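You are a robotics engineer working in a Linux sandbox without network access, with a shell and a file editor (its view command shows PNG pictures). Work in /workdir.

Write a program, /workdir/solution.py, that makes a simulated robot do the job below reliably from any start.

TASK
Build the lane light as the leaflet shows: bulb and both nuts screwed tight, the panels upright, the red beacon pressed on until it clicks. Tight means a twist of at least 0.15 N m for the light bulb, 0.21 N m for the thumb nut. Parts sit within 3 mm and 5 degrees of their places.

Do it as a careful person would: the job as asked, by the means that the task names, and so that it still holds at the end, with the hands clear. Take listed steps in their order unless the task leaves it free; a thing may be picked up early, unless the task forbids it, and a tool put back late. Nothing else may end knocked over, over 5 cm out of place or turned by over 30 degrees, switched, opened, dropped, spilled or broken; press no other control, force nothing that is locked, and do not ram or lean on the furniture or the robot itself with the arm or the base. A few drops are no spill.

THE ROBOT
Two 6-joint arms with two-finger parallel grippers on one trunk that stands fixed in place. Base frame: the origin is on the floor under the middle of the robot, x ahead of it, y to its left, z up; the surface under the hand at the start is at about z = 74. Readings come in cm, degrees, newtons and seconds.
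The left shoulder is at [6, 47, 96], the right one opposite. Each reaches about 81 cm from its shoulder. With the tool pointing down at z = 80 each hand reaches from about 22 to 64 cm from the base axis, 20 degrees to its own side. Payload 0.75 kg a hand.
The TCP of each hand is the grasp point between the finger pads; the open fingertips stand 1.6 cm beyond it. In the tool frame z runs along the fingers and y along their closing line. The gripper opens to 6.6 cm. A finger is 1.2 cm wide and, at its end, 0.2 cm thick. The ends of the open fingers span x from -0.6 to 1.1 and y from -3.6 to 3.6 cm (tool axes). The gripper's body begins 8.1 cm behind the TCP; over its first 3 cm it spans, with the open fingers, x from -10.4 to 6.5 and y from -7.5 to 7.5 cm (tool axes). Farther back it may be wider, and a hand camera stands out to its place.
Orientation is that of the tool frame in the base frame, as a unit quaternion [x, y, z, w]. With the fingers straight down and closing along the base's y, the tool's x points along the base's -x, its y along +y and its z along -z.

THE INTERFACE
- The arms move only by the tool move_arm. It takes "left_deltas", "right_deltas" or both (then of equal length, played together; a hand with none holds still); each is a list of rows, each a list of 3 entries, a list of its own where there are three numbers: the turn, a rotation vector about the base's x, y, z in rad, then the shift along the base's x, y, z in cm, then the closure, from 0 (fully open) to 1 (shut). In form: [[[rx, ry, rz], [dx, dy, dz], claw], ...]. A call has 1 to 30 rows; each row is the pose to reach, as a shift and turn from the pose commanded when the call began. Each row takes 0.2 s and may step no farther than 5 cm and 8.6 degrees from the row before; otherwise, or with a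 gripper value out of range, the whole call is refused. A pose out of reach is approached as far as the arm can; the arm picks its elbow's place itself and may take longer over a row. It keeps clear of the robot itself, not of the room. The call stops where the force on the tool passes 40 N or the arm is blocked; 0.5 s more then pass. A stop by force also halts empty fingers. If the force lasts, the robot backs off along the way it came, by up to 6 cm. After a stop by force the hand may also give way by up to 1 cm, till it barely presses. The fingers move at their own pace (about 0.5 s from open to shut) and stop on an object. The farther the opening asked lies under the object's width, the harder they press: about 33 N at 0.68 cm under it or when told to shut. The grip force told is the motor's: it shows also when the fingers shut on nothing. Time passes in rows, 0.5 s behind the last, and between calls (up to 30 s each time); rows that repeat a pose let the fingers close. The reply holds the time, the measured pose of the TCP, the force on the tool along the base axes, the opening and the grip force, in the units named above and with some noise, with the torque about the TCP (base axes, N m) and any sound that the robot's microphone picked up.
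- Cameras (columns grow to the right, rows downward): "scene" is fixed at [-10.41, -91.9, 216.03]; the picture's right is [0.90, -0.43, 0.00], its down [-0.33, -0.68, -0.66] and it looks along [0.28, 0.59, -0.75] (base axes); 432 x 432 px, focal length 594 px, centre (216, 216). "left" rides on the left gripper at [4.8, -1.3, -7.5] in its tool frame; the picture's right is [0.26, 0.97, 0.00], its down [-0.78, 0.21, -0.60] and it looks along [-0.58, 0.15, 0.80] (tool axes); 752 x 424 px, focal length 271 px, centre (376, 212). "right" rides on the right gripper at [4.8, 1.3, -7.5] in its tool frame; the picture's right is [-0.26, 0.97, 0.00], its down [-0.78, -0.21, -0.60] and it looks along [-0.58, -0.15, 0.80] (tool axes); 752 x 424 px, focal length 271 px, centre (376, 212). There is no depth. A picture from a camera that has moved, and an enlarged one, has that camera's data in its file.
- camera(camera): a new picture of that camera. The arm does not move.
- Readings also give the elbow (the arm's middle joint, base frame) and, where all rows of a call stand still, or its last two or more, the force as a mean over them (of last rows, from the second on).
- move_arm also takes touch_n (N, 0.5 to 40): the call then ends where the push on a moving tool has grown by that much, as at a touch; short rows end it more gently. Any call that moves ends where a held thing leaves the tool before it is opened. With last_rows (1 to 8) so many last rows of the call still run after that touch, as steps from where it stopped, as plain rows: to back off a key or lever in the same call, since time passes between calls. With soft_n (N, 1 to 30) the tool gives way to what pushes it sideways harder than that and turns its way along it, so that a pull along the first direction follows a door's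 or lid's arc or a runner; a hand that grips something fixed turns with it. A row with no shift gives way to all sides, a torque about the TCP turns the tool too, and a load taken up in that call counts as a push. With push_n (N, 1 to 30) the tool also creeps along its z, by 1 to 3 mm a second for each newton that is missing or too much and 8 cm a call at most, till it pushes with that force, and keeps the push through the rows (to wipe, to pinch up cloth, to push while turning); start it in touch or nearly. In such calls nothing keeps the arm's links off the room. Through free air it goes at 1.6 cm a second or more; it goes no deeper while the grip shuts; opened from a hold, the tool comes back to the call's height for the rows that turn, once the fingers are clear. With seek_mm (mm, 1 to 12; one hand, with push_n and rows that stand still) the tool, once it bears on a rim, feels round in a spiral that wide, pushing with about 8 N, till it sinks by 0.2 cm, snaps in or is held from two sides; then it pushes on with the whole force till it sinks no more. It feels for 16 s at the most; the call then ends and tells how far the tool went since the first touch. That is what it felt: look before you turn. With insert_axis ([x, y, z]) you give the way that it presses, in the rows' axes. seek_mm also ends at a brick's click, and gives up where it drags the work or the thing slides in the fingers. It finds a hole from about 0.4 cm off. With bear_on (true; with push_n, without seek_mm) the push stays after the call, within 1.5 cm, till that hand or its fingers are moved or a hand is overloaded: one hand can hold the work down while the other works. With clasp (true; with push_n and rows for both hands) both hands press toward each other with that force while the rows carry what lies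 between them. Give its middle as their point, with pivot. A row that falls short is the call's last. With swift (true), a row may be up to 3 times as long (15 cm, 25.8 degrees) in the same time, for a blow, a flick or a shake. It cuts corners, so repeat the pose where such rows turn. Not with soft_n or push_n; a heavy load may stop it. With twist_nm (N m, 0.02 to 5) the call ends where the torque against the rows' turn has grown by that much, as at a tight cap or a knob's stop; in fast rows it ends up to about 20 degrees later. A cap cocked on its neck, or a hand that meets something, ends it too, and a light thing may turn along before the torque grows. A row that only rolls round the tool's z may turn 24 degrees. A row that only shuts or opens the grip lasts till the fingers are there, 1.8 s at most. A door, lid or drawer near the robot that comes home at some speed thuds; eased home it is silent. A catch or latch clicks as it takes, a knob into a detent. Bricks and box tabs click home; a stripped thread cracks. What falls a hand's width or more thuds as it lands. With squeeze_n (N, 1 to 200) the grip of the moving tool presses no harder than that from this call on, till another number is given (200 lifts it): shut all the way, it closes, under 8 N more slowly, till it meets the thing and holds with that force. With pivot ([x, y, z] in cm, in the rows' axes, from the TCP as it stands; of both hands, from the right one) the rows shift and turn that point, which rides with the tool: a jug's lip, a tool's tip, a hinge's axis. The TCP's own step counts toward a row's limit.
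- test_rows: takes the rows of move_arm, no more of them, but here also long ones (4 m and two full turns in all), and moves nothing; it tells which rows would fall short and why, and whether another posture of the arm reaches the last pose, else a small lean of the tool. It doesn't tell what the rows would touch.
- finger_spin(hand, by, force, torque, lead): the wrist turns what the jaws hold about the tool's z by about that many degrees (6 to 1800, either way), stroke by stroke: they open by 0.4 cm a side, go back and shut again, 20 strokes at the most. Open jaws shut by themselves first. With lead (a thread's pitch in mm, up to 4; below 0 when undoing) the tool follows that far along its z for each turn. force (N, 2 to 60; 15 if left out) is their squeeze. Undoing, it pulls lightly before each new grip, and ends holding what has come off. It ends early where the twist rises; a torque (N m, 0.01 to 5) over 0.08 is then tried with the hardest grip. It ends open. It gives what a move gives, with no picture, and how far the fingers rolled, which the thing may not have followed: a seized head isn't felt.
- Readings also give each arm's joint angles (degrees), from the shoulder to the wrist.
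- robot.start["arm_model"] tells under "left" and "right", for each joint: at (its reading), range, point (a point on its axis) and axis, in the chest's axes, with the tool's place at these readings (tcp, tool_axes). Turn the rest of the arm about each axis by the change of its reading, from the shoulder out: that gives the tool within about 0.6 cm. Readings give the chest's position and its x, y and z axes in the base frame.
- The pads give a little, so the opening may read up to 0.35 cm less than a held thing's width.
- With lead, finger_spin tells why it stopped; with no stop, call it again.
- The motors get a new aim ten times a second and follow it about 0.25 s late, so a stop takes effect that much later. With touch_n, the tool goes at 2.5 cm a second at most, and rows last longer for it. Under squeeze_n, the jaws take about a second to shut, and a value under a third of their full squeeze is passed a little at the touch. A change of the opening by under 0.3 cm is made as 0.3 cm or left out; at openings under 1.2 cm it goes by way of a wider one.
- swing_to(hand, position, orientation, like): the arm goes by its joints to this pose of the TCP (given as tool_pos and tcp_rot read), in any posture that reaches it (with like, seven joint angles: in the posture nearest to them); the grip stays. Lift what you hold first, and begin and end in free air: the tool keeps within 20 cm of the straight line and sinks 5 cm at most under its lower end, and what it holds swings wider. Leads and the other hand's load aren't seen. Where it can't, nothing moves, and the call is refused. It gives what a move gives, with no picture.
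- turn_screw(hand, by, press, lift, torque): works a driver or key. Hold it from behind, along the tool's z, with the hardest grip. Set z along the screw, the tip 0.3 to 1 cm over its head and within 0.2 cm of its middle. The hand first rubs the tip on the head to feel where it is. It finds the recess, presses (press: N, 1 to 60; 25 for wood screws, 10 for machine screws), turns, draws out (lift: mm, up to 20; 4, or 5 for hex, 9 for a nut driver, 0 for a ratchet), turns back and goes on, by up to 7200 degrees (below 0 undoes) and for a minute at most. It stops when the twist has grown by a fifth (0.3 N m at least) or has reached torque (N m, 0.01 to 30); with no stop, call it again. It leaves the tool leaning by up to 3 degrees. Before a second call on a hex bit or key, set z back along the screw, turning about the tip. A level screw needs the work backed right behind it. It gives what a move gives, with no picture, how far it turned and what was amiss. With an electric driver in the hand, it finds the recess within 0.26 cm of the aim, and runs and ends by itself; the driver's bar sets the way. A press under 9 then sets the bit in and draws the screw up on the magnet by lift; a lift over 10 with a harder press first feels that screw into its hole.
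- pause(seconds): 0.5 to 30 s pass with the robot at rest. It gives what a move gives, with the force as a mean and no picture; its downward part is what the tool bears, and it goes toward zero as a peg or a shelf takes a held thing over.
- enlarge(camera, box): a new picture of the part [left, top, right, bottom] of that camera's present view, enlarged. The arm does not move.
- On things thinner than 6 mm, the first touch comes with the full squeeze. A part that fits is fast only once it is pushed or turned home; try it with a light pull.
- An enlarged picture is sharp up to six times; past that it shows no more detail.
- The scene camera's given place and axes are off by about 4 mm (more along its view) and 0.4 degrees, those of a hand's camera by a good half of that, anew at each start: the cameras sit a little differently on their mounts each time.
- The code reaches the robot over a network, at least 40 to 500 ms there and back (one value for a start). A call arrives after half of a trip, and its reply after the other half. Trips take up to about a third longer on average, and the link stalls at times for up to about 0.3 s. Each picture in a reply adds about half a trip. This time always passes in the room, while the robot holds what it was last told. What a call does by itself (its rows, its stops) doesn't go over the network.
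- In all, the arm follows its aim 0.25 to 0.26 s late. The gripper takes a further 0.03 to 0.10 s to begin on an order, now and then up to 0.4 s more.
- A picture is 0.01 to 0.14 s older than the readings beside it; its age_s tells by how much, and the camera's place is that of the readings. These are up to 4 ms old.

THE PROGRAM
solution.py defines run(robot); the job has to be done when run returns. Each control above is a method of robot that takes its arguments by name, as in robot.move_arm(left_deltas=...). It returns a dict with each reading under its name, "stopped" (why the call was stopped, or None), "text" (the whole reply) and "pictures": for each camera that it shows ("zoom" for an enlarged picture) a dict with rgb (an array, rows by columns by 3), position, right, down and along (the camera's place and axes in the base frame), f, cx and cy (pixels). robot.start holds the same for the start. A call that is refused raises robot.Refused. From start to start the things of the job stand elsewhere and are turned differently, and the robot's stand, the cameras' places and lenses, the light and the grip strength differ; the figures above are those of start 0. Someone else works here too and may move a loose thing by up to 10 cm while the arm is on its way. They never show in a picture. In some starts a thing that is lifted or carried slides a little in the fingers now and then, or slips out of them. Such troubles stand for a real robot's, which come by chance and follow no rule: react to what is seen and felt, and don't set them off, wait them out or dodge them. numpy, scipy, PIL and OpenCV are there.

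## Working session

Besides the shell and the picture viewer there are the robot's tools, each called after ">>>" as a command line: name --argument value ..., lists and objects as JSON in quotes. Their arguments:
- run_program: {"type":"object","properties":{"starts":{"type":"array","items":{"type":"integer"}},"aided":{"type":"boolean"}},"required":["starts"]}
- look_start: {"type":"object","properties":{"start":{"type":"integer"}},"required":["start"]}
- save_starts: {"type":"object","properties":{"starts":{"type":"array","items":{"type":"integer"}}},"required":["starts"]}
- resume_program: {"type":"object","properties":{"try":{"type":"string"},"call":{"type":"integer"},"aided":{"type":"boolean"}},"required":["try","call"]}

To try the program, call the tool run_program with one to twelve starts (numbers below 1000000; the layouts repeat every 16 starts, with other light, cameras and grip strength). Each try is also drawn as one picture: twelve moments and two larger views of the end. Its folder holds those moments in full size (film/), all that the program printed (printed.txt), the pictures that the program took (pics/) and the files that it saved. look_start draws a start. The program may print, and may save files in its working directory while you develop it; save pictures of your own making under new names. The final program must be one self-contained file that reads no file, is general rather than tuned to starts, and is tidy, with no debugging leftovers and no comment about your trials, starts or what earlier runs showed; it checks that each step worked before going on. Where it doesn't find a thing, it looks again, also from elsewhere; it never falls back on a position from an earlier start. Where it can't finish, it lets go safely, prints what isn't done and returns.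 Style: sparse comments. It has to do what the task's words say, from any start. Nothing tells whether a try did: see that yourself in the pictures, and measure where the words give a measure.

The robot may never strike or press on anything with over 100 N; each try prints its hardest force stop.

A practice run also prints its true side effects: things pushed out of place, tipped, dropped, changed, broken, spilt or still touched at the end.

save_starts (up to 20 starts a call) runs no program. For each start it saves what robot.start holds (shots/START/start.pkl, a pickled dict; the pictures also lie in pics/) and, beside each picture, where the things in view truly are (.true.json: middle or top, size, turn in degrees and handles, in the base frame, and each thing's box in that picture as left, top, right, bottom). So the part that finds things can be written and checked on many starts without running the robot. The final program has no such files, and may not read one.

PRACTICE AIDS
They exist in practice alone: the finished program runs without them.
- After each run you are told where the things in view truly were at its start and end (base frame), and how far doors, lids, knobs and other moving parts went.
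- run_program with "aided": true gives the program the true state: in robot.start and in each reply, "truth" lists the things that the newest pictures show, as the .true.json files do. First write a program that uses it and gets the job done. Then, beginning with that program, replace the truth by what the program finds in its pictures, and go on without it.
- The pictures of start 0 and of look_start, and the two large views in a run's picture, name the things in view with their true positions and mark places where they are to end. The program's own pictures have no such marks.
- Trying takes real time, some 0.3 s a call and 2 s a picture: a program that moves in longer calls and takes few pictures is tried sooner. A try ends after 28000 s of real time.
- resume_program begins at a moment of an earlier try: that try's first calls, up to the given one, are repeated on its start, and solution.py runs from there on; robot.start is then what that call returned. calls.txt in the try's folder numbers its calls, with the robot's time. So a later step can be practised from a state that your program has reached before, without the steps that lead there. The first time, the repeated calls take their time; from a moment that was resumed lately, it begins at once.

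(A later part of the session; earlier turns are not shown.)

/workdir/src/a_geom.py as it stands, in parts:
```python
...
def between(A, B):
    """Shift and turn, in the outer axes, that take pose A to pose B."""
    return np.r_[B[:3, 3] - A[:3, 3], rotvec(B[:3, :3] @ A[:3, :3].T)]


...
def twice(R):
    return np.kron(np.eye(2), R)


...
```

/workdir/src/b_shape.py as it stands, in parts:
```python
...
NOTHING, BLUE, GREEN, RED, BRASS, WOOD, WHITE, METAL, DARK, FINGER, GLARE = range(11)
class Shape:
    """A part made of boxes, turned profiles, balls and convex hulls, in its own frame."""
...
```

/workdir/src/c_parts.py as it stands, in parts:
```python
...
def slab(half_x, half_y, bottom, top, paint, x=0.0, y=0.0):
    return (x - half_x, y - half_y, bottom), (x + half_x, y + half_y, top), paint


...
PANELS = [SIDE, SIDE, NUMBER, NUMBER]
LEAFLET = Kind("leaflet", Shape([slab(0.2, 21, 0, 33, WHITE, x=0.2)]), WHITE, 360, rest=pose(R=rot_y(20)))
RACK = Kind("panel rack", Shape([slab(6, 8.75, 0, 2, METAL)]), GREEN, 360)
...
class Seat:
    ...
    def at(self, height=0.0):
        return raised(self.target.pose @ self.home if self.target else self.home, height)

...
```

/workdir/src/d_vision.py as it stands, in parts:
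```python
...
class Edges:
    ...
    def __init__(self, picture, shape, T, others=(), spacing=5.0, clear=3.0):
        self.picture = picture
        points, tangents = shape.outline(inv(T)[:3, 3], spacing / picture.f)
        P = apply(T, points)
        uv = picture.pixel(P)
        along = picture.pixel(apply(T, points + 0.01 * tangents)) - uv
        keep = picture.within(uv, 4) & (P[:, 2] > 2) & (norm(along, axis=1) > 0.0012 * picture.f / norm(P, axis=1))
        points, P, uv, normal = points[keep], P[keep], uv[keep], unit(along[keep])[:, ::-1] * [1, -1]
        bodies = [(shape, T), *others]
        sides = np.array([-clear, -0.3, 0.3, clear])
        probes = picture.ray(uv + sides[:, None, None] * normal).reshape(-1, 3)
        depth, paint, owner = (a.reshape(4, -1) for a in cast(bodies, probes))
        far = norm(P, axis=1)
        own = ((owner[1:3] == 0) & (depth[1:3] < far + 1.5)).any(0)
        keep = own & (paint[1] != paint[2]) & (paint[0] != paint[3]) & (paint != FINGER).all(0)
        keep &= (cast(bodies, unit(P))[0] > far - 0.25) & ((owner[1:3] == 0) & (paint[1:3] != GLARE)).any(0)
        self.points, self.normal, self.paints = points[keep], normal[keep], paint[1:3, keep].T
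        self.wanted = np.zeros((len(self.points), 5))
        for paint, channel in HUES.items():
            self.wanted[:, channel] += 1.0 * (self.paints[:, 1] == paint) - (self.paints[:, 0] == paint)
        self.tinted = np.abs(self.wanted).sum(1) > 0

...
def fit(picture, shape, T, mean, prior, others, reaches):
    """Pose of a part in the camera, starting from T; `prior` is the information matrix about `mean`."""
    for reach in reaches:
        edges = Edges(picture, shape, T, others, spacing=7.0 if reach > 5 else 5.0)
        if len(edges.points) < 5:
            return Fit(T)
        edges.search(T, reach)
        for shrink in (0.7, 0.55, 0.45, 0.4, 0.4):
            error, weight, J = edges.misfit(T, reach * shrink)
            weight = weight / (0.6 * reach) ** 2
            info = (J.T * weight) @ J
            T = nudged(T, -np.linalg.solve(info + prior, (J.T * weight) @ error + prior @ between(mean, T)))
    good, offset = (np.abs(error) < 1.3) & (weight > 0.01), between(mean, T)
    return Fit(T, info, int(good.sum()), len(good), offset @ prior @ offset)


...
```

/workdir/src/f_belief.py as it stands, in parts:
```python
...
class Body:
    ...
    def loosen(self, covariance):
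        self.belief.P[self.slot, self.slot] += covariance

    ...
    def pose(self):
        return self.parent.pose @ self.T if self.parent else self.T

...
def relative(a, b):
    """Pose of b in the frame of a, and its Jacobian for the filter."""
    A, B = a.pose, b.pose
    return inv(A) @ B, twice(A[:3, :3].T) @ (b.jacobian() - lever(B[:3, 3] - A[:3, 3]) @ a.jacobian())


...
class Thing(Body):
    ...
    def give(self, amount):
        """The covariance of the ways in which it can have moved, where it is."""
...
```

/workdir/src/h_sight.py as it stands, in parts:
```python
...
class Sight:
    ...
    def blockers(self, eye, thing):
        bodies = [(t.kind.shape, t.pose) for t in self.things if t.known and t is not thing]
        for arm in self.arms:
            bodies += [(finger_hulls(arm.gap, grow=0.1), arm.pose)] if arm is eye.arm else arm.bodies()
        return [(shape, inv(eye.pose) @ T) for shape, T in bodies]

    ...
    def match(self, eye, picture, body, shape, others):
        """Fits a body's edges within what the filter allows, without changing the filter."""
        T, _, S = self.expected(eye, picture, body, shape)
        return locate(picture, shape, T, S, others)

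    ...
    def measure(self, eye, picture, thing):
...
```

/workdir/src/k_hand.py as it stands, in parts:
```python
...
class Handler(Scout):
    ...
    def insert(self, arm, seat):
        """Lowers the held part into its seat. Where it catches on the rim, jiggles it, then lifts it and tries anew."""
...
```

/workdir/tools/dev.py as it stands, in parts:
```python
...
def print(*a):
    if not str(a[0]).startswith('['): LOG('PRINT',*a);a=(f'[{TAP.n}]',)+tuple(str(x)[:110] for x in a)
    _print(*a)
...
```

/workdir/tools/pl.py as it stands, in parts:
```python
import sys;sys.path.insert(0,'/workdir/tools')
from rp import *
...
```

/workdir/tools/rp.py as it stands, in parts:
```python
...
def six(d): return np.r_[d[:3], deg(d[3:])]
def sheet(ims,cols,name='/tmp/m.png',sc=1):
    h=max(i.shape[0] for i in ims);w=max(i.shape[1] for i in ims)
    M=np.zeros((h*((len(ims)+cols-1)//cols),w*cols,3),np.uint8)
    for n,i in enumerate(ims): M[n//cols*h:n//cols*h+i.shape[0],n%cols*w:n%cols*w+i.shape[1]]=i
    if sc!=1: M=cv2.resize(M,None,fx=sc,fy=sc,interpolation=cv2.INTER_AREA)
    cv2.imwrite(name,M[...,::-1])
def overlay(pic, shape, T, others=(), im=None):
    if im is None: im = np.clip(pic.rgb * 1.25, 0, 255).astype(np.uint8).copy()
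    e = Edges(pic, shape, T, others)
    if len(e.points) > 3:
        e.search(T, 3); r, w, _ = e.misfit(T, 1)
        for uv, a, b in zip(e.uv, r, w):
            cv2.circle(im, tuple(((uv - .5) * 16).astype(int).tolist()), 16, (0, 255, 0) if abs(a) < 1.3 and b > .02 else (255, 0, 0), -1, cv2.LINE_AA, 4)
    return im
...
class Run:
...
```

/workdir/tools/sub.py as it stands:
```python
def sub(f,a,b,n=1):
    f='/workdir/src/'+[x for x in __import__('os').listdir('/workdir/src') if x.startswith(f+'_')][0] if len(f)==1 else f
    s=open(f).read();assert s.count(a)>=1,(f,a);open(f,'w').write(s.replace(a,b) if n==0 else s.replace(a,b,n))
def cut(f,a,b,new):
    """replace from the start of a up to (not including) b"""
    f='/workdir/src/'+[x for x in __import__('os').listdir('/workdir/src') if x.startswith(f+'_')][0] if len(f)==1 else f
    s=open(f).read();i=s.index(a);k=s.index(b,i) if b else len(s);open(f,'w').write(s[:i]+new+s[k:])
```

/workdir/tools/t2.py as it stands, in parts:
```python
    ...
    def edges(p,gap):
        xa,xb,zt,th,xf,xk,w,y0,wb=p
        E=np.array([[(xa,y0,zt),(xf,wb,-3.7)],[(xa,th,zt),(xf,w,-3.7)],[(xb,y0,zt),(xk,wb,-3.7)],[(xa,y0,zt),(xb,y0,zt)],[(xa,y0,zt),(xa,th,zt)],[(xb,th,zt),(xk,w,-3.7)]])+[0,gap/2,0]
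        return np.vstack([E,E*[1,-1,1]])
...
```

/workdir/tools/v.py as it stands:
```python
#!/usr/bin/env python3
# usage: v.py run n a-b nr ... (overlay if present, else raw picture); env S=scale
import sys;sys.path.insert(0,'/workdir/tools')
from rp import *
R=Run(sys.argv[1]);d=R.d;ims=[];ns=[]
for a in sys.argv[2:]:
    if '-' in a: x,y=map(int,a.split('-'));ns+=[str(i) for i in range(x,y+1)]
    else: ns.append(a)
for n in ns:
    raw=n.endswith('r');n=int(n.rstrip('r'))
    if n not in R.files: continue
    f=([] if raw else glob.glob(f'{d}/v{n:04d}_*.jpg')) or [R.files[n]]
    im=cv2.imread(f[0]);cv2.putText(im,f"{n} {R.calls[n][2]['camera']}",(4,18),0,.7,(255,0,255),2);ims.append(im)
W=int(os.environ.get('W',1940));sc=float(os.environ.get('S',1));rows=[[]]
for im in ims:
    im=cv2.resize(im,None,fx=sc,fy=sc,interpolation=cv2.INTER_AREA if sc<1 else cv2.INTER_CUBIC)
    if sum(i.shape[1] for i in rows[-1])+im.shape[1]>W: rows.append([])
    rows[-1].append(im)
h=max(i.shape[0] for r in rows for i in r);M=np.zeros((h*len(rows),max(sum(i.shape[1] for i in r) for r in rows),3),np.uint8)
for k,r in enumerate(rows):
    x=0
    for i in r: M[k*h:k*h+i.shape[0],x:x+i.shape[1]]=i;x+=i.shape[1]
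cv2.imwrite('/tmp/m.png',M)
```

>>> run_program --starts '[16,17,18,19,21,22,23,25,27,29,30,31]'

```text
start 16: the program ran to its end; ended at 1682 s after 833 calls; force stops 0; side effects: none; picture: runs/028_start16/film.png
truly, at the start (base frame, cm): side panel middle [34.2, 38.7, 79.9], turned -53.0 degrees; number panel middle [41.4, 44.1, 79.9], turned -53.0 degrees; side panel middle [37.8, 41.4, 79.9], turned -53.0 degrees; number panel middle [45.0, 46.8, 79.9], turned -53.0 degrees; lamp roof middle [56.2, -8.2, 75.2], turned 134.0 degrees; light bulb middle [58.8, 18.1, 75.9], turned -13.0 degrees; thumb nut middle [39.4, -7.3, 74.7], turned 132.0 degrees; thumb nut middle [32.7, 27.3, 74.7], turned 72.0 degrees; red beacon middle [47.1, -25.9, 76.4], turned 114.0 degrees; bulb holder middle [33.0, 0.0, 75.0], turned -90.0 degrees
truly, at the end (base frame, cm): side panel middle [46.1, 10.6, 82.4], turned 0.0 degrees; side panel middle [46.0, 27.3, 82.4], turned 0.0 degrees; number panel middle [40.6, 19.1, 82.4], turned -90.0 degrees; lamp roof middle [46.1, 18.9, 89.2], turned -90.0 degrees; thumb nut middle [51.5, 10.5, 89.3], turned 144.0 degrees; thumb nut middle [40.5, 27.5, 89.3], turned 137.0 degrees; red beacon middle [46.1, 18.9, 91.1], turned -160.0 degrees; panel rack middle [39.8, 42.9, 75.0], turned -53.0 degrees; bulb holder middle [33.0, 0.0, 75.0], turned -90.0 degrees
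[833] The lane light is built.

start 17: the program ran to its end; ended at 818 s after 428 calls; force stops 0; side effects: none; picture: runs/028_start17/film.png
truly, at the start (base frame, cm): side panel middle [51.3, 37.1, 79.9], turned -75.0 degrees; number panel middle [60.0, 39.5, 79.9], turned -75.0 degrees; side panel middle [55.7, 38.3, 79.9], turned -75.0 degrees; number panel middle [64.3, 40.6, 79.9], turned -75.0 degrees; lamp roof middle [65.1, -14.9, 75.2], turned -35.0 degrees; light bulb middle [62.0, 20.6, 75.9], turned -65.0 degrees; thumb nut middle [34.4, 12.4, 74.7], turned 171.0 degrees; thumb nut middle [41.1, 3.8, 74.7], turned -94.0 degrees; red beacon middle [46.7, -16.5, 76.4], turned -39.0 degrees; bulb holder middle [38.0, -5.0, 75.0], turned -90.0 degrees
truly, at the end (base frame, cm): side panel middle [51.1, 5.6, 82.4], turned 0.0 degrees; number panel middle [60.0, 39.5, 79.9], turned -75.0 degrees; side panel middle [51.1, 22.3, 82.4], turned 0.0 degrees; number panel middle [64.3, 44.0, 81.4], turned -76.0 degrees; lamp roof middle [65.1, -14.9, 75.2], turned -35.0 degrees; light bulb middle [51.0, 14.0, 81.3], turned -156.0 degrees; thumb nut middle [34.4, 12.4, 74.7], turned 171.0 degrees; thumb nut middle [41.1, 3.8, 74.7], turned -94.0 degrees; red beacon middle [46.7, -16.5, 76.4], turned -39.0 degrees; panel rack middle [58.1, 38.9, 75.0], turned -75.0 degrees
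[43] setback: the bulb slipped out of the fingers
[262] setback: the number panel slipped out of the fingers
[292] setback: did not find the number panel
[319] setback: did not find the number panel
[346] setback: did not find the number panel
[373] setback: did not find the number panel
[400] setback: did not find the number panel
[427] setback: did not find the number panel
[428] Not done: number panel, number panel, roof, thumb nut, thumb nut, beacon

start 18: the program ran to its end; ended at 1556 s after 847 calls; force stops 0; side effects: none; picture: runs/028_start18/film.png
truly, at the start (base frame, cm): side panel middle [53.4, 29.4, 79.9], turned -55.0 degrees; number panel middle [60.8, 34.6, 79.9], turned -55.0 degrees; side panel middle [57.1, 32.0, 79.9], turned -55.0 degrees; number panel middle [64.5, 37.1, 79.9], turned -55.0 degrees; lamp roof middle [53.9, -19.7, 75.2], turned 178.0 degrees; light bulb middle [30.2, -3.7, 75.9], turned -150.0 degrees; thumb nut middle [38.4, 1.1, 74.7], turned -171.0 degrees; thumb nut middle [32.5, -20.1, 74.7], turned -26.0 degrees; red beacon middle [50.6, -36.3, 76.4], turned -171.0 degrees; bulb holder middle [38.0, -10.0, 75.0], turned -90.0 degrees
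truly, at the end (base frame, cm): number panel middle [45.7, 8.9, 82.4], turned -90.0 degrees; side panel middle [51.0, 0.7, 82.4], turned 0.0 degrees; lamp roof middle [51.1, 9.0, 89.2], turned -90.0 degrees; thumb nut middle [45.5, 17.5, 89.3], turned -17.0 degrees; thumb nut middle [56.5, 0.5, 89.3], turned -106.0 degrees; red beacon middle [51.1, 9.0, 91.1], turned -65.0 degrees; panel rack middle [59.1, 33.4, 75.0], turned -55.0 degrees; bulb holder middle [38.0, -10.0, 75.0], turned -90.0 degrees
[847] The lane light is built.

start 19: the program ran to its end; ended at 1426 s after 750 calls; force stops 0; side effects: none; picture: runs/028_start19/film.png
truly, at the start (base frame, cm): side panel middle [46.9, 25.7, 79.9], turned -113.0 degrees; number panel middle [55.2, 22.2, 79.9], turned -113.0 degrees; side panel middle [51.1, 23.9, 79.9], turned -113.0 degrees; number panel middle [59.4, 20.4, 79.9], turned -113.0 degrees; lamp roof middle [65.7, -32.9, 75.2], turned 90.0 degrees; light bulb middle [31.5, 1.1, 75.9], turned -161.0 degrees; thumb nut middle [35.0, -12.4, 74.7], turned 23.0 degrees; thumb nut middle [51.7, -39.4, 74.7], turned 82.0 degrees; red beacon middle [35.6, -34.9, 76.4], turned 12.0 degrees; bulb holder middle [33.0, -25.0, 75.0], turned -90.0 degrees; panel rack middle [53.4, 22.9, 75.0], turned -113.0 degrees
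truly, at the end (base frame, cm): side panel middle [46.1, -14.4, 82.4], turned 180.0 degrees; number panel middle [40.7, -5.9, 82.4], turned -90.0 degrees; lamp roof middle [46.1, -6.0, 89.2], turned 90.0 degrees; thumb nut middle [40.5, 2.5, 89.3], turned 45.0 degrees; thumb nut middle [51.5, -14.5, 89.3], turned 77.0 degrees; red beacon middle [46.1, -6.0, 91.1], turned -18.0 degrees; panel rack middle [53.4, 22.9, 75.0], turned -113.0 degrees; bulb holder middle [33.0, -25.0, 75.0], turned -90.0 degrees
[750] The lane light is built.

start 21: the program ran to its end; ended at 1730 s after 913 calls; force stops 0; side effects: none; picture: runs/028_start21/film.png
truly, at the start (base frame, cm): side panel middle [36.8, 36.5, 79.9], turned -93.0 degrees; number panel middle [45.8, 36.1, 79.9], turned -93.0 degrees; side panel middle [41.3, 36.3, 79.9], turned -93.0 degrees; number panel middle [50.3, 35.9, 79.9], turned -93.0 degrees; lamp roof middle [64.9, -10.5, 75.2], turned -87.0 degrees; light bulb middle [36.1, 17.9, 75.9], turned 25.0 degrees; thumb nut middle [33.0, 9.3, 74.7], turned -164.0 degrees; thumb nut middle [50.6, -21.5, 74.7], turned -153.0 degrees; red beacon middle [49.5, -3.3, 76.4], turned 88.0 degrees; bulb holder middle [38.0, -5.0, 75.0], turned -90.0 degrees; panel rack middle [43.8, 36.2, 75.0], turned -93.0 degrees
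truly, at the end (base frame, cm): side panel middle [51.0, 5.6, 82.4], turned -180.0 degrees; number panel middle [45.7, 14.0, 82.4], turned -90.0 degrees; lamp roof middle [51.1, 13.9, 89.2], turned -90.0 degrees; thumb nut middle [45.5, 22.5, 89.3], turned -144.0 degrees; thumb nut middle [56.5, 5.5, 89.3], turned -125.0 degrees; red beacon middle [51.1, 13.9, 91.1], turned 163.0 degrees; panel rack middle [43.7, 36.2, 75.0], turned -93.0 degrees
[299] setback: the number panel slipped out of the fingers
[913] The lane light is built.

start 22: the program ran to its end; ended at 873 s after 548 calls; force stops 0; side effects: none; picture: runs/028_start22/film.png
truly, at the start (base frame, cm): side panel middle [52.6, 39.4, 79.9], turned -73.0 degrees; number panel middle [61.2, 42.1, 79.9], turned -73.0 degrees; side panel middle [56.9, 40.7, 79.9], turned -73.0 degrees; number panel middle [65.5, 43.4, 79.9], turned -73.0 degrees; lamp roof middle [59.5, -7.8, 75.2], turned -164.0 degrees; light bulb middle [59.5, -25.1, 75.9], turned -92.0 degrees; thumb nut middle [43.2, 3.5, 74.7], turned 87.0 degrees; thumb nut middle [43.3, -27.8, 74.7], turned -108.0 degrees; red beacon middle [34.6, -19.5, 76.4], turned 109.0 degrees; bulb holder middle [38.0, -5.0, 75.0], turned -90.0 degrees
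truly, at the end (base frame, cm): side panel middle [51.0, 5.6, 82.4], turned 0.0 degrees; number panel middle [40.5, 12.1, 76.2], turned -170.0 degrees; side panel middle [51.1, 22.2, 82.4], turned 0.0 degrees; number panel middle [56.3, 14.1, 82.4], turned -90.0 degrees; lamp roof middle [59.5, -7.8, 75.2], turned -164.0 degrees; light bulb middle [51.0, 14.0, 81.4], turned 166.0 degrees; thumb nut middle [43.1, 3.4, 74.7], turned 86.0 degrees; thumb nut middle [43.3, -27.8, 74.7], turned -108.0 degrees; red beacon middle [34.6, -19.5, 76.4], turned 109.0 degrees; panel rack middle [59.3, 41.5, 75.0], turned -73.0 degrees
[381] setback: the number panel does not sit right
[412] setback: did not find the number panel
[439] setback: did not find the number panel
[466] setback: did not find the number panel
[493] setback: did not find the number panel
[520] setback: did not find the number panel
[547] setback: did not find the number panel
[548] Not done: number panel, roof, thumb nut, thumb nut, beacon

start 23: the program ran to its end; ended at 1556 s after 927 calls; force stops 0; side effects: none; picture: runs/028_start23/film.png
truly, at the start (base frame, cm): side panel middle [36.1, 50.4, 79.9], turned -113.0 degrees; number panel middle [44.4, 46.9, 79.9], turned -113.0 degrees; side panel middle [40.3, 48.7, 79.9], turned -113.0 degrees; number panel middle [48.6, 45.2, 79.9], turned -113.0 degrees; lamp roof middle [51.2, -0.7, 75.2], turned 16.0 degrees; light bulb middle [52.3, 24.3, 75.9], turned -123.0 degrees; thumb nut middle [29.7, 28.8, 74.7], turned 26.0 degrees; thumb nut middle [38.9, -25.5, 74.7], turned 83.0 degrees; red beacon middle [50.0, -14.6, 76.4], turned -86.0 degrees; panel rack middle [42.6, 47.7, 75.0], turned -113.0 degrees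; five dollar bundle middle [42.5, -71.1, 77.8], turned 0.0 degrees; twenty dollar bundle middle [42.5, -74.9, 77.8], turned 0.0 degrees; one dollar bundle middle [42.5, -78.7, 77.8], turned 0.0 degrees; ten dollar bundle middle [42.5, -82.5, 77.8], turned 0.0 degrees; bulb holder middle [28.0, 5.0, 75.0], turned -90.0 degrees; leaflet middle [69.9, 34.7, 87.3], turned -84.0 degrees
truly, at the end (base frame, cm): number panel middle [35.6, 24.0, 82.4], turned 90.0 degrees; side panel middle [41.1, 15.6, 82.4], turned -180.0 degrees; lamp roof middle [41.1, 24.0, 89.2], turned 90.0 degrees; thumb nut middle [46.5, 15.5, 89.3], turned -26.0 degrees; thumb nut middle [35.5, 32.5, 89.3], turned 93.0 degrees; red beacon middle [41.1, 24.0, 91.1], turned -41.0 degrees; panel rack middle [42.4, 47.7, 75.0], turned -113.0 degrees
[927] The lane light is built.

start 25: the program ran to its end; ended at 1888 s after 904 calls; force stops 0; side effects: none; picture: runs/028_start25/film.png
truly, at the start (base frame, cm): side panel middle [43.6, 42.3, 79.9], turned -121.0 degrees; number panel middle [51.3, 37.7, 79.9], turned -121.0 degrees; side panel middle [47.5, 40.0, 79.9], turned -121.0 degrees; number panel middle [55.2, 35.3, 79.9], turned -121.0 degrees; lamp roof middle [53.7, -11.8, 75.2], turned -72.0 degrees; light bulb middle [31.4, -12.5, 75.9], turned -95.0 degrees; thumb nut middle [32.5, -22.8, 74.7], turned -52.0 degrees; thumb nut middle [34.4, 12.1, 74.7], turned -28.0 degrees; red beacon middle [40.0, -19.5, 76.4], turned 97.0 degrees; bulb holder middle [38.0, -5.0, 75.0], turned -90.0 degrees; panel rack middle [49.6, 38.7, 75.0], turned -121.0 degrees
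truly, at the end (base frame, cm): side panel middle [51.1, 5.6, 82.4], turned 0.0 degrees; number panel middle [45.7, 14.0, 82.4], turned 90.0 degrees; lamp roof middle [51.1, 13.9, 89.2], turned -90.0 degrees; thumb nut middle [56.5, 5.5, 89.3], turned -83.0 degrees; thumb nut middle [45.5, 22.5, 89.3], turned 33.0 degrees; red beacon middle [51.1, 13.9, 91.1], turned -143.0 degrees; panel rack middle [49.6, 38.7, 75.0], turned -121.0 degrees
[447] setback: the thumb nut slipped out of the fingers
[904] The lane light is built.

start 27: the program ran to its end; ended at 1920 s after 937 calls; force stops 0; side effects: none; picture: runs/028_start27/film.png
truly, at the start (base frame, cm): side panel middle [42.7, 23.8, 79.9], turned -69.0 degrees; number panel middle [51.1, 27.0, 79.9], turned -69.0 degrees; side panel middle [46.9, 25.4, 79.9], turned -69.0 degrees; number panel middle [55.3, 28.6, 79.9], turned -69.0 degrees; lamp roof middle [59.5, -38.0, 75.2], turned -32.0 degrees; light bulb middle [35.7, -3.1, 75.9], turned 156.0 degrees; thumb nut middle [54.7, -17.2, 74.7], turned -29.0 degrees; thumb nut middle [32.0, -24.2, 74.7], turned 84.0 degrees; red beacon middle [39.7, -28.0, 76.4], turned 179.0 degrees; bulb holder middle [38.0, -20.0, 75.0], turned -90.0 degrees; panel rack middle [49.2, 26.3, 75.0], turned -69.0 degrees
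truly, at the end (base frame, cm): side panel middle [50.9, -9.3, 82.4], turned 0.0 degrees; number panel middle [45.7, -0.9, 82.4], turned -90.0 degrees; lamp roof middle [51.1, -1.0, 89.2], turned 90.0 degrees; thumb nut middle [45.5, 7.5, 89.3], turned -52.0 degrees; thumb nut middle [56.5, -9.5, 89.3], turned 162.0 degrees; red beacon middle [51.1, -1.0, 91.1], turned 119.0 degrees; panel rack middle [49.1, 26.3, 75.0], turned -69.0 degrees; bulb holder middle [38.0, -20.0, 75.0], turned -90.0 degrees
[655] setback: the thumb nut slipped out of the fingers
[937] The lane light is built.

start 29: the program ran to its end; ended at 752 s after 445 calls; force stops 0; side effects: none; picture: runs/028_start29/film.png
truly, at the start (base frame, cm): side panel middle [40.8, 25.1, 79.9], turned -73.0 degrees; number panel middle [49.4, 27.7, 79.9], turned -73.0 degrees; side panel middle [45.1, 26.4, 79.9], turned -73.0 degrees; number panel middle [53.7, 29.0, 79.9], turned -73.0 degrees; lamp roof middle [48.9, -20.3, 75.2], turned -78.0 degrees; light bulb middle [30.5, 9.1, 75.9], turned 146.0 degrees; thumb nut middle [23.9, -26.0, 74.7], turned 112.0 degrees; thumb nut middle [25.0, -33.3, 74.7], turned 106.0 degrees; red beacon middle [33.8, -30.7, 76.4], turned -69.0 degrees; bulb holder middle [28.0, -15.0, 75.0], turned -90.0 degrees; panel rack middle [47.5, 27.1, 75.0], turned -73.0 degrees
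truly, at the end (base frame, cm): side panel middle [41.0, -4.3, 82.4], turned 0.0 degrees; number panel middle [51.3, 5.6, 76.2], turned 5.0 degrees; side panel middle [41.0, 12.2, 82.4], turned 0.0 degrees; number panel middle [53.7, 29.0, 79.9], turned -73.0 degrees; lamp roof middle [48.9, -20.3, 75.2], turned -78.0 degrees; light bulb middle [41.0, 4.0, 81.3], turned -73.0 degrees; thumb nut middle [23.9, -26.0, 74.7], turned 112.0 degrees; thumb nut middle [25.0, -33.3, 74.7], turned 106.0 degrees; red beacon middle [33.8, -30.7, 76.4], turned -69.0 degrees; bulb holder middle [28.0, -15.0, 75.0], turned -90.0 degrees; panel rack middle [47.5, 27.1, 75.0], turned -73.0 degrees
[278] setback: the number panel does not sit right
[309] setback: did not find the number panel
[336] setback: did not find the number panel
[363] setback: did not find the number panel
[390] setback: did not find the number panel
[417] setback: did not find the number panel
[444] setback: did not find the number panel
[445] Not done: number panel, number panel, roof, thumb nut, thumb nut, beacon

start 30: the program ran to its end; ended at 1642 s after 892 calls; force stops 0; side effects: none; picture: runs/028_start30/film.png
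truly, at the start (base frame, cm): side panel middle [41.2, 35.4, 79.9], turned -78.0 degrees; number panel middle [50.0, 37.3, 79.9], turned -78.0 degrees; side panel middle [45.6, 36.3, 79.9], turned -78.0 degrees; number panel middle [54.4, 38.2, 79.9], turned -78.0 degrees; lamp roof middle [52.6, -11.6, 75.2], turned 49.0 degrees; light bulb middle [31.4, 30.1, 75.9], turned 82.0 degrees; thumb nut middle [34.0, -32.3, 74.7], turned -18.0 degrees; thumb nut middle [34.4, -21.7, 74.7], turned -87.0 degrees; red beacon middle [40.8, -33.0, 76.4], turned -116.0 degrees; bulb holder middle [33.0, -5.0, 75.0], turned -90.0 degrees; panel rack middle [48.0, 36.8, 75.0], turned -78.0 degrees
truly, at the end (base frame, cm): side panel middle [46.0, 5.6, 82.4], turned 0.0 degrees; number panel middle [40.6, 14.1, 82.4], turned -90.0 degrees; lamp roof middle [46.1, 14.0, 89.2], turned 90.0 degrees; thumb nut middle [40.5, 22.5, 89.3], turned 50.0 degrees; thumb nut middle [51.5, 5.5, 89.3], turned -17.0 degrees; red beacon middle [46.1, 14.0, 91.1], turned -44.0 degrees; panel rack middle [48.0, 36.8, 75.0], turned -78.0 degrees; bulb holder middle [33.0, -5.0, 75.0], turned -90.0 degrees
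[892] The lane light is built.

start 31: the program ran to its end; ended at 1675 s after 946 calls; force stops 1, the hardest at 40 N; side effects: none; picture: runs/028_start31/film.png
truly, at the start (base frame, cm): side panel middle [44.1, 38.8, 79.9], turned -61.0 degrees; number panel middle [52.0, 43.2, 79.9], turned -61.0 degrees; side panel middle [48.0, 41.0, 79.9], turned -61.0 degrees; number panel middle [55.9, 45.3, 79.9], turned -61.0 degrees; lamp roof middle [66.7, -16.5, 75.2], turned 83.0 degrees; light bulb middle [65.2, 10.4, 75.9], turned 26.0 degrees; thumb nut middle [46.0, 5.0, 74.7], turned -148.0 degrees; thumb nut middle [33.6, -30.2, 74.7], turned -79.0 degrees; red beacon middle [46.7, -21.2, 76.4], turned -143.0 degrees; bulb holder middle [38.0, 0.0, 75.0], turned -90.0 degrees
truly, at the end (base frame, cm): side panel middle [51.1, 10.6, 82.4], turned 0.0 degrees; number panel middle [45.7, 18.9, 82.4], turned -90.0 degrees; lamp roof middle [51.1, 19.0, 89.2], turned 90.0 degrees; thumb nut middle [45.5, 27.5, 89.3], turned -99.0 degrees; thumb nut middle [56.5, 10.5, 89.3], turned -23.0 degrees; red beacon middle [51.1, 19.0, 91.1], turned -82.0 degrees; panel rack middle [50.2, 42.2, 75.0], turned -61.0 degrees
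[138] setback: the bulb does not sit right
[152] setback: the left hand met something
[153] setback: the bulb slipped out of the fingers
[946] The lane light is built.
```

```bash
cd /workdir; cat tools/lg.sh; C=170 tools/lg.sh 028 22 335 382 "zzz" | tail -60
```

```text
#!/bin/bash
# lg.sh run start from to [grep -v pattern]
awk -v a=$3 -v b=$4 '{n=substr($1,2,length($1)-2)+0; if(n>=a && n<=b) print}' /workdir/runs/$1_start$2/log.txt | grep -v -E "${5:-zzzz}" | sed -E 's/ +/ /g; s/\[ /[/g; s/ [0-9.]+s$//' | cut -c1-${C:-170}
[353] see right base ok 211/228 [-0.03 -0.02 0.01 0.02 -0. -0.01]
[353] see right number panel NO 2/44 [0.04 0.15 -0. 0.46 -0.13 0.09]
[354] see scene base ok 96/101 [-0.02 -0.03 0.08 0. -0.02 -0. ]
[354] see scene number panel ok 47/65 [0.02 -0.07 -0.01 -0.35 -0.19 -0.07]
[354] watch 0.26 [0.03 -0.03 11.37] lean [-0.17 0.22]
[354] settle left None 0 [0.03 -0.03 -0.03 -0.16 -0.23 -0.23] -> [0.03 -0.03 -0.03 -0.16 -0.23 -0.23]
[355] see left number panel ok 35/37 [0. 0.03 0.01 0.18 -0.02 -0.03]
[355] see left base ok 39/41 [-0. 0. 0. 0. 0. -0.02]
[356] see right base ok 212/228 [-0.02 -0.02 0.01 0.01 -0.01 -0. ]
[356] see right number panel NO 2/43 [0.04 0.18 -0. 0.59 -0.16 0.11]
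[357] see scene base ok 100/102 [-0.02 -0.04 0.09 0. -0.02 0. ]
[357] see scene number panel ok 50/65 [0.01 -0.04 -0. -0.2 -0.09 -0.04]
[357] watch 0.27 [0.04 -0.04 11.38] lean [-0.25 0.25]
[357] settle left None 0 [0.04 -0.04 -0.02 -0.19 -0.31 -0.28] -> [0.04 -0.04 -0.02 -0.19 -0.31 -0.28]
[358] see left number panel ok 36/37 [0. 0.03 0.01 0.14 -0.02 -0.01]
[358] see left base ok 39/41 [-0. 0. 0. -0. 0. -0.01]
[359] see right base ok 212/228 [-0.02 -0.02 0.01 0.02 -0.01 -0. ]
[359] see right number panel NO 4/43 [0.05 0.19 -0. 0.65 -0.17 0.12]
[360] see scene base ok 98/100 [-0.02 -0.03 0.08 0. -0.02 -0. ]
[360] see scene number panel ok 49/65 [0. -0.02 -0. -0.14 -0.05 -0.03]
[360] watch 0.28 [0.05 -0.04 11.38] lean [-0.31 0.25]
[360] settle left None 0 [0.05 -0.04 -0.02 -0.19 -0.37 -0.3 ] -> [0.05 -0.04 -0.02 -0.19 -0.37 -0.3 ]
[361] see left number panel ok 35/37 [0. 0.02 0.01 0.11 -0.02 -0.01]
[361] see left base ok 39/41 [0. -0. -0. -0. 0. -0.01]
[362] see right base ok 213/228 [-0.02 -0.02 0.01 0.01 -0.01 -0. ]
[362] see right number panel NO 2/43 [0.05 0.19 0. 0.67 -0.18 0.13]
[363] see scene base ok 98/101 [-0.02 -0.03 0.08 0. -0.02 -0. ]
[363] see scene number panel ok 49/65 [0. -0.02 -0. -0.08 -0.03 -0.02]
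[363] watch 0.28 [0.06 -0.03 11.39] lean [-0.35 0.22]
[363] settle left None 0 [0.06 -0.03 -0.01 -0.17 -0.4 -0.31] -> [0.06 -0.03 -0.01 -0.17 -0.4 -0.31]
[364] straight left [0.12 0.1 -0.22 -0.17 0.04 -0.11] F [1. -0.8 0.2]
[365] straight left [0.15 0.14 0. -0.04 0.02 -0.18] F [3.9 -3. -0.8]
[366] straight left [0.17 0.14 0.25 -0.05 -0.14 -0.16] F [6.3 -4.8 3.5]
[367] straight left [0.18 0.14 0.42 -0.33 -0.49 0.07] F [5.3 -5. 4.9]
[368] send left 2 F [0.8 -2.5 6.5] T [0.33 -0.12 -0.07] gap 0.32 [45.99 13.53 97.12] [2.47 4.85]
[368] straight left [-0.08 -0.46 0.14 -0.81 -0.71 -0.68] F [0.8 -2.5 6.5]
[368] sink to 9.70 got 9.39 F [0.8 -2.5 6.5]
[369] see left number panel ok 34/37 [-0.01 0.49 0.06 2.81 -0. -0.24]
[369] see left base ok 35/35 [0.01 0.04 0.02 0.02 -0.01 0.03]
[370] see right base ok 206/223 [-0.02 -0.01 0.01 0.01 -0.01 0. ]
[370] see right number panel NO 3/54 [-0. 0.01 -0.01 0.03 0. 0. ]
[371] see scene base ok 89/91 [-0.02 -0.05 0.11 0. -0.01 -0. ]
[371] see scene number panel ok 47/52 [-0.01 0.12 -0.09 0.96 -0.1 -0.05]
[371] watch 0.38 [0.04 -0.03 9.36] lean [-0.72 -2.86]
[372] straight left [-0.51 -1.01 1.42 -1.55 -1.63 -2.26] F [5.6 -7.5 7.9]
[373] straight left [-0.66 -1.71 1.03 -2.08 -1.47 -2.98] F [2.9 -8.2 10.5]
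[374] straight left [-0.62 -1.82 1.81 -2.36 -1.95 -3.63] F [1.8 -7.7 18.3]
[375] straight left [-0.63 -1.81 1.98 -2.41 -2.02 -3.73] F [3.7 -8.9 22.1]
[375] sink to 0.00 got 7.59 F [3.7 -8.9 22.1]
[376] send left 2 F [1.9 -2.1 3.1] T [0.03 0.03 -0.12] gap 0.32 [45.46 12.27 95.32] [3.85 -0.88]
[377] grip left (2.6,) gap 2.62 0.00
[378] straight left [0.21 0.02 -0.15 -0.26 -0.18 0.08] F [0.6 -0.9 -1.4]
[379] see left base ok 59/60 [-0.02 0.03 -0.07 0.07 0.03 -0.09]
[379] see left number panel NO 16/100 [0.07 0. 0.05 0.07 2.67 -0.35]
[380] see right base ok 118/139 [-0.03 -0.02 0.01 0.01 -0.01 -0. ]
[380] see right number panel NO 1/25 [-0. 0. -0.06 -0.03 -0.18 0.02]
[381] see scene base ok 81/82 [-0.01 -0.01 0.04 0. -0.01 -0. ]
[381] see scene number panel NO 11/54 [0. 0. -0. 0.09 0.02 -0.44]
[381] PRINT setback: the number panel does not sit right
[382] straight left [0.02 0.04 -0.09 0.08 0.12 -0.03] F [-4.6 5.1 -3. ]
```

```bash
cd /workdir && C=170 tools/lg.sh 028 22 325 352 "see (scene|left|right) base" | tail -32; S=0.55 tools/v.py 028/22 361-363 369-371 379-381
```

```text
[325] edge [-0.27 -0.05 -0.36 0.16 -0.13 -0.22]
[326] edge [-0.2 -0.21 -0.28 -0.25 -0.26 -0.14]
[327] edge [-0.1 -0.21 0.03 -0.27 -0.52 -0.13]
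[328] edge [0.06 0.03 0.21 0.08 -1.03 -0.21]
[328] settle left None 4 [-0.12 0.04 0.8 0.28 0.13 0.19] -> [0.06 0.03 0.21 0.08 -1.03 -0.21]
[329] straight left [-0.1 0.21 -0.23 0.09 0.33 0.04] F [-0.9 0.5 1.6]
[330] see left number panel ok 98/118 [-0. -0.06 -0.04 -0.13 -0.06 -0.08]
[331] straight left [0.01 0.21 -0.12 0.09 0.17 0.35] F [1.2 -0.6 1.2]
[332] edge [-0.17 -0.11 -0.28 -0. 0.2 0.06]
[333] edge [-0.1 0.04 -0.21 0.38 0.11 -0.13]
[334] edge [0.08 0.05 0.12 0.46 -0.09 -0.15]
[334] settle left None 3 [-0.01 0.21 0.13 0.09 0.17 0.35] -> [0.08 0.05 0.12 0.46 -0.09 -0.15]
[335] send left 3 F [-0.6 0.2 0.5] T [0.02 0.14 0.01] gap 0.32 [61.68 41.83 84.83] [2.91 1.01]
[335] grip left (0,) gap 0.32 32.70
[336] straight left [0.22 -0.05 0.13 -0.09 -0.25 -0.17] F [1.2 -0.1 -2.9]
[337] see left number panel ok 40/43 [0.4 -1.29 -0.25 -7.55 -1.82 -1.22]
[337] pick number panel in hand [-1.42 -0.01 0.4 0.44 -8.16 0.76]
[338] travel left [45.55 13.57 102.47] miss [-0.49 -0.12 0.81 -0.83 -0.78 -0.39]
[341] travel right [34.13 3.75 95.26] miss [0.07 -0.23 -0.08 -0.1 0.14 -0.05]
[343] see left number panel ok 39/39 [-0.01 0.38 0.04 2.13 -0.02 0.16]
[344] see right number panel ok 34/48 [-0.06 0.09 -0.19 0.35 0.45 0.05]
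[345] see scene number panel ok 57/72 [-0.29 -0.28 0.06 0.21 1.26 -0.09]
[345] watch 0.23 [-0.7 -0.13 14.69] lean [1. -1.71]
[346] straight left [0.25 -0.16 -0.43 0.56 0.33 0.14] F [6.7 -6.8 0.9]
[347] see left number panel ok 35/37 [-0. 0.01 0.01 0.05 -0.01 -0.01]
[348] see right number panel NO 2/49 [0.01 0.07 -0.02 0.32 -0.04 0.03]
[349] see scene number panel ok 31/47 [-0.01 0.02 -0.01 0.01 -0.04 -0.06]
[349] watch 0.25 [0.2 -0.05 11.58] lean [0.33 -0.52]
[350] edge [0.12 -0.03 -0.07 0.3 0.06 0.13]
[351] edge [0.01 0.02 -0.02 0.06 -0.07 -0.15]
[351] settle left None 2 [0.2 -0.05 0.18 0.58 0.27 0.08] -> [0.01 0.02 -0.02 0.06 -0.07 -0.15]
[352] see left number panel ok 37/37 [0. 0.02 0.01 0.14 -0.01 -0.03]
```

View /tmp/m.png

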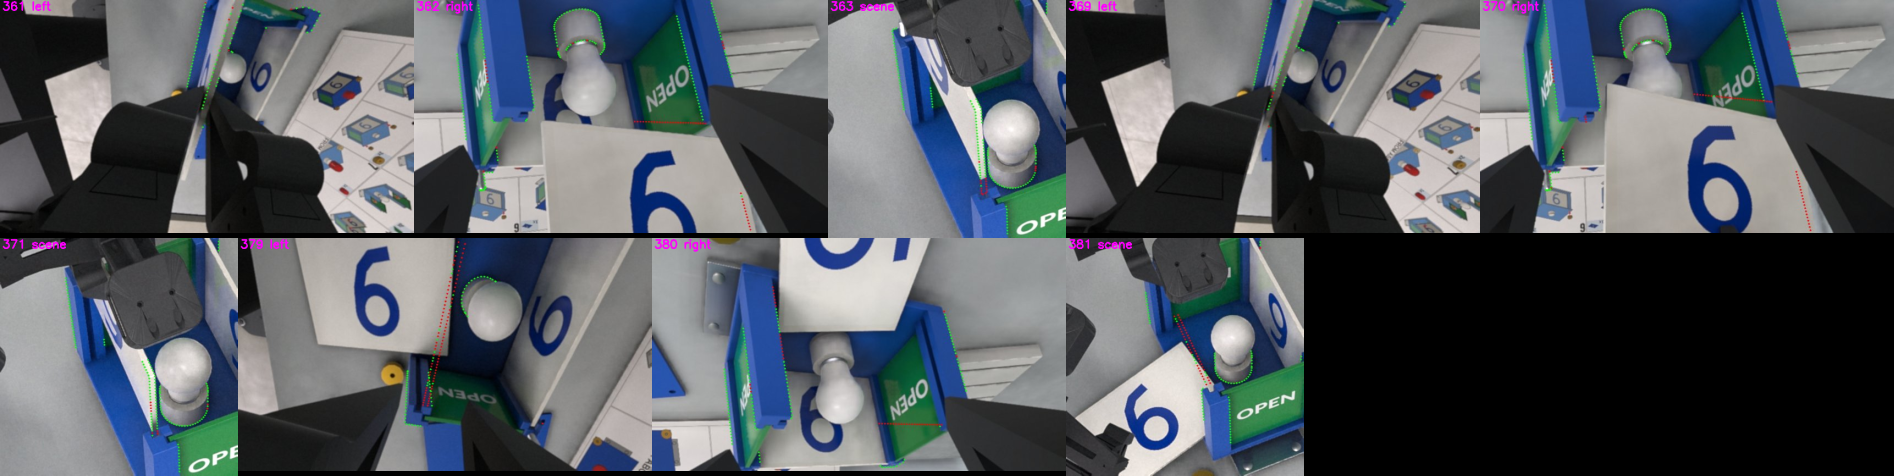

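```bash
cd /workdir && C=150 tools/lg.sh 028 29 225 279 "see (scene|left|right) base|edge" | tail -52; S=0.55 tools/v.py 028/29 238-240 246-248 266-268 276-278
```

```text
[235] straight left [-0.22 -0.03 -0.15 -0.21 0.07 -0.09] F [1.4 -0.1 1.6]
[236] see left number panel ok 71/90 [0. -0. -0. -0.04 0.05 -0.03]
[237] straight left [0. -0.05 0.03 -0.17 -0.04 -0.05] F [-3. 0.8 0.3]
[238] settle left None 1 [-0.02 -0. 0.28 -0.17 -0.04 -0.05] -> [0.01 -0. 0. -0.11 -0. -0.1 ]
[239] send left 3 F [-3.7 1.5 1.8] T [0.01 0.12 -0.01] gap 0.30 [48.32 30.07 84.7 ] [6.32 -11.2 ]
[239] grip left (0,) gap 0.30 32.10
[240] straight left [-0.04 0.01 -0.23 0.17 0.12 0.01] F [0.9 -0.4 -4.3]
[241] see left number panel ok 30/30 [0.08 -0.25 -0.02 -1.63 -0.09 -0.46]
[241] pick number panel in hand [-0.2 -0.01 0.06 0.47 -1.44 0.25]
[242] travel left [46.41 6.15 101.92] miss [0.19 -0.36 0.49 -0.51 -0.71 -0.33]
[245] travel right [34.33 -5.55 95.36] miss [0.07 -0.14 -0.13 -0.26 -0.18 -0.03]
[247] see left number panel ok 27/30 [-0.01 -0.11 -0.09 -0.66 0.11 -0.41]
[248] see right number panel NO 0/9 [0. 0. 0. 0. 0. 0.]
[249] see scene number panel ok 17/23 [0.07 0.07 0.03 -0.01 -0.32 0.1 ]
[249] watch 0.19 [0.33 -0.43 14.36] lean [-0.95 0.94]
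[250] straight left [0.05 -0.11 -0.96 0.49 0.62 -0.03] F [8.1 -8.2 0.6]
[251] see left number panel ok 27/31 [0.02 -0.02 -0.05 -0.25 -0.04 -0.14]
[252] see right number panel NO 0/0 [-0.5 0.59 -0.13 0.07 0.43 1.67]
[253] see scene number panel ok 15/20 [0.03 -0.02 0.01 -0.14 -0.09 -0.01]
[253] watch 0.19 [-0.04 -0.04 10.99] lean [0.39 -0.21]
[255] settle left None 2 [-0.04 -0.04 -0.41 0.11 0.53 -0.16] -> [-0.02 -0.08 0.13 -0.25 -0.05 0.24]
[256] see left number panel ok 29/31 [0.01 -0.01 -0.03 -0.1 -0.01 -0.07]
[257] see right number panel NO 0/0 [-0.59 0.38 -0.65 -0.69 1.38 1.43]
[258] see scene number panel ok 16/19 [0.01 -0.04 0.02 -0.21 -0.04 -0.03]
[258] watch 0.17 [0.01 -0.12 11.5 ] lean [-0.25 0.45]
[259] settle left None 1 [0.01 -0.12 0.1 -0.56 -0.1 0.19] -> [-0.06 0.06 0.03 -0.26 -0.1 0.02]
[260] see left number panel ok 29/31 [0.01 -0.01 -0.03 -0.08 -0.01 -0.04]
[261] see right number panel NO 0/0 [-0.45 0.72 0.16 0.46 -0.13 1.85]
[262] see scene number panel ok 14/18 [0.06 -0.05 -0. -0.23 -0.13 0.02]
[262] watch 0.17 [-0.02 0.02 11.43] lean [-0.39 0.47]
[263] straight left [-0.03 -0.02 0.25 -0.08 -0.15 -0.12] F [-5.5 5.2 -2.5]
[264] straight left [-0.08 -0.08 -0.13 0.2 0.18 0.06] F [5.7 -6. -0.7]
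[265] straight left [-0.07 -0.01 0.25 -0.11 -0.14 0.01] F [8.1 -6.8 2.4]
[266] straight left [-0.11 -0.11 0.37 -0.43 -0.21 -0.26] F [0.7 -1.8 5.4]
[267] straight left [-0.25 -0.38 0.29 -0.56 -0.4 -0.89] F [3.9 -6. 9.2]
[268] send left 2 F [2.8 -4.2 8.4] T [0.1 -0.2 -0.05] gap 0.30 [45.81 5.93 97.49] [0.65 -9.21]
[268] straight left [-0.37 -0.43 0.4 -0.46 -0.49 -1.21] F [2.8 -4.2 8.4]
[268] sink to 9.70 got 9.90 F [2.8 -4.2 8.4]
[269] see left number panel ok 29/33 [-0.01 0.38 -0.06 2.22 0.03 -0.32]
[270] see right number panel NO 0/0 [-0.58 0.71 -0.1 0.23 0.46 1.96]
[271] see scene number panel NO 7/11 [-0.01 0.05 -0.03 0.29 0.05 0.02]
[271] watch 0.38 [-0.36 -0.15 9.85] lean [-0.58 -1.83]
[272] straight left [-0.43 -0.49 1.89 -1.49 -1.71 -0.91] F [3.9 -6.8 8. ]
[272] sink to 0.00 got 9.79 F [3.9 -6.8 8. ]
[273] send left 2 F [-1. 1.3 -1.8] T [-0.1 -0.13 -0.06] gap 0.30 [45.71 6.07 97.39] [1.74 -12.17]
[274] grip left (2.6,) gap 2.60 0.00
[275] straight left [-0.16 0.06 0.27 -0.23 -0.1 -0.17] F [-5.7 5.5 -3.1]
[276] see left number panel NO 21/102 [-0.01 -0. -0.01 0.09 -0.25 -0.74]
[277] see right number panel NO 0/0 [0. 0. 0. 0. 0. 0.]
[278] see scene number panel NO 2/17 [-0.01 -0. -0.03 0.1 -0.45 -0.21]
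[278] PRINT setback: the number panel does not sit right
[279] straight left [-0.18 0.02 0.06 0.11 0.07 0.09] F [0.4 0.4 -2.5]
```

View /tmp/m.png

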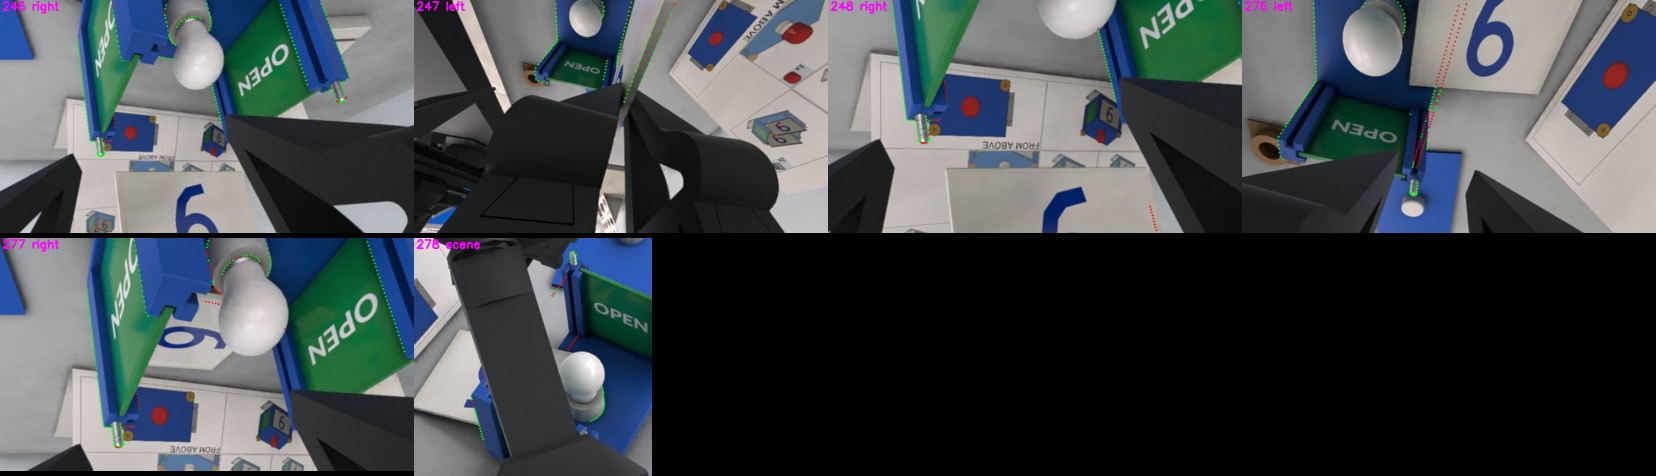

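```bash
cd /workdir && python3 - <<'E'
import sys;sys.path.insert(0,'/workdir/tools')
from sub import *
sub('c','Shape([slab(0.2, 21, 0, 33, WHITE, x=0.2)])','Shape([slab(0.2, 21, 0, 33, NOTHING, x=0.2)])')
sub('d','''        keep = own & (paint[1] != paint[2]) & (paint[0] != paint[3]) & (paint != FINGER).all(0)
''','''        faint = (paint[1] == paint[2]) & (paint[0] == paint[3]) & (owner[1] != owner[2]) & (np.abs(depth[1] - depth[2]) > 1.5)
        keep = own & ((paint[1] != paint[2]) & (paint[0] != paint[3]) | faint) & (paint != FINGER).all(0)
''')
sub('d','''        self.points, self.normal, self.paints = points[keep], normal[keep], paint[1:3, keep].T
''','''        self.points, self.normal, self.paints, self.faint = points[keep], normal[keep], paint[1:3, keep].T, faint[keep]
''')
sub('d','int(good.sum()), len(good), offset','int(good.sum()), int((good | ~edges.faint).sum()), offset')
E
cat > /tmp/c.py <<'E'
import sys;sys.path.insert(0,'/workdir/tools')
from pl import *
ims=[]
for r,ns in (('028/22',(337,343,344,345,348,362)),('028/29',(247,248,249,252,261,262))):
  R=Run(r)
  for n in ns:
    j,eye,pic=R.at(n);a=j.arms[0];t=[t for t in j.panels if t.parent is a][0];a.held=t
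    j.measure(eye,pic,j.lamp)
    T0=relative(eye,t)[0];o=j.blockers(eye,t);f0=j.match(eye,pic,t,t.kind.shape,o)
    t.loosen(t.give(4));f=j.match(eye,pic,t,t.kind.shape,o)
    print(r,n,eye.name,f'{f0.count}/{f0.shown} -> {f.count}/{f.shown} s{f.surprise:.0f}',six(twice(eye.pose[:3,:3])@between(T0,f.T)))
    ims.append(overlay(pic,t.kind.shape,f.T,o))
sheet(ims,4,sc=.6)
E
python3 /tmp/c.py
```

```text
028/22 337 left 34/43 -> 40/43 s1 [ 0.4  -1.29 -0.25 -7.55 -1.82 -1.22]
028/22 343 left 43/43 -> 42/42 s0 [ 0.    0.59  0.06  3.29 -0.14  0.26]
028/22 344 right 71/80 -> 21/94 s0 [-0.06 -0.1  -0.06 -2.08  0.3   0.09]
028/22 345 scene 57/72 -> 59/60 s1 [ 0.21  1.25  0.11  6.07 -1.08  0.54]
028/22 348 right 10/75 -> 102/108 s2 [ 0.05  1.1   0.69  5.25 -0.59  0.47]
028/22 362 right 18/74 -> 100/104 s2 [ 0.08  1.14  0.68  5.34 -0.82  0.65]
028/29 247 left 27/30 -> 30/32 s1 [-0.04 -0.41 -0.1  -2.19  0.27 -0.89]
028/29 248 right 107/107 -> 108/109 s1 [-0.03  0.67  0.31  2.81  0.14  0.53]
028/29 249 scene 17/23 -> 19/20 s0 [ 0.13  0.51 -0.03  1.97 -0.5   0.75]
028/29 252 right 74/111 -> 104/111 s1 [-0.04  0.75  0.35  2.95  0.39  0.42]
028/29 261 right 35/104 -> 99/103 s1 [-0.04  0.81  0.5   3.48  0.36  0.56]
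028/29 262 scene 15/18 -> 15/15 s0 [ 0.11  0.47  0.05  2.1  -0.51  0.42]
```

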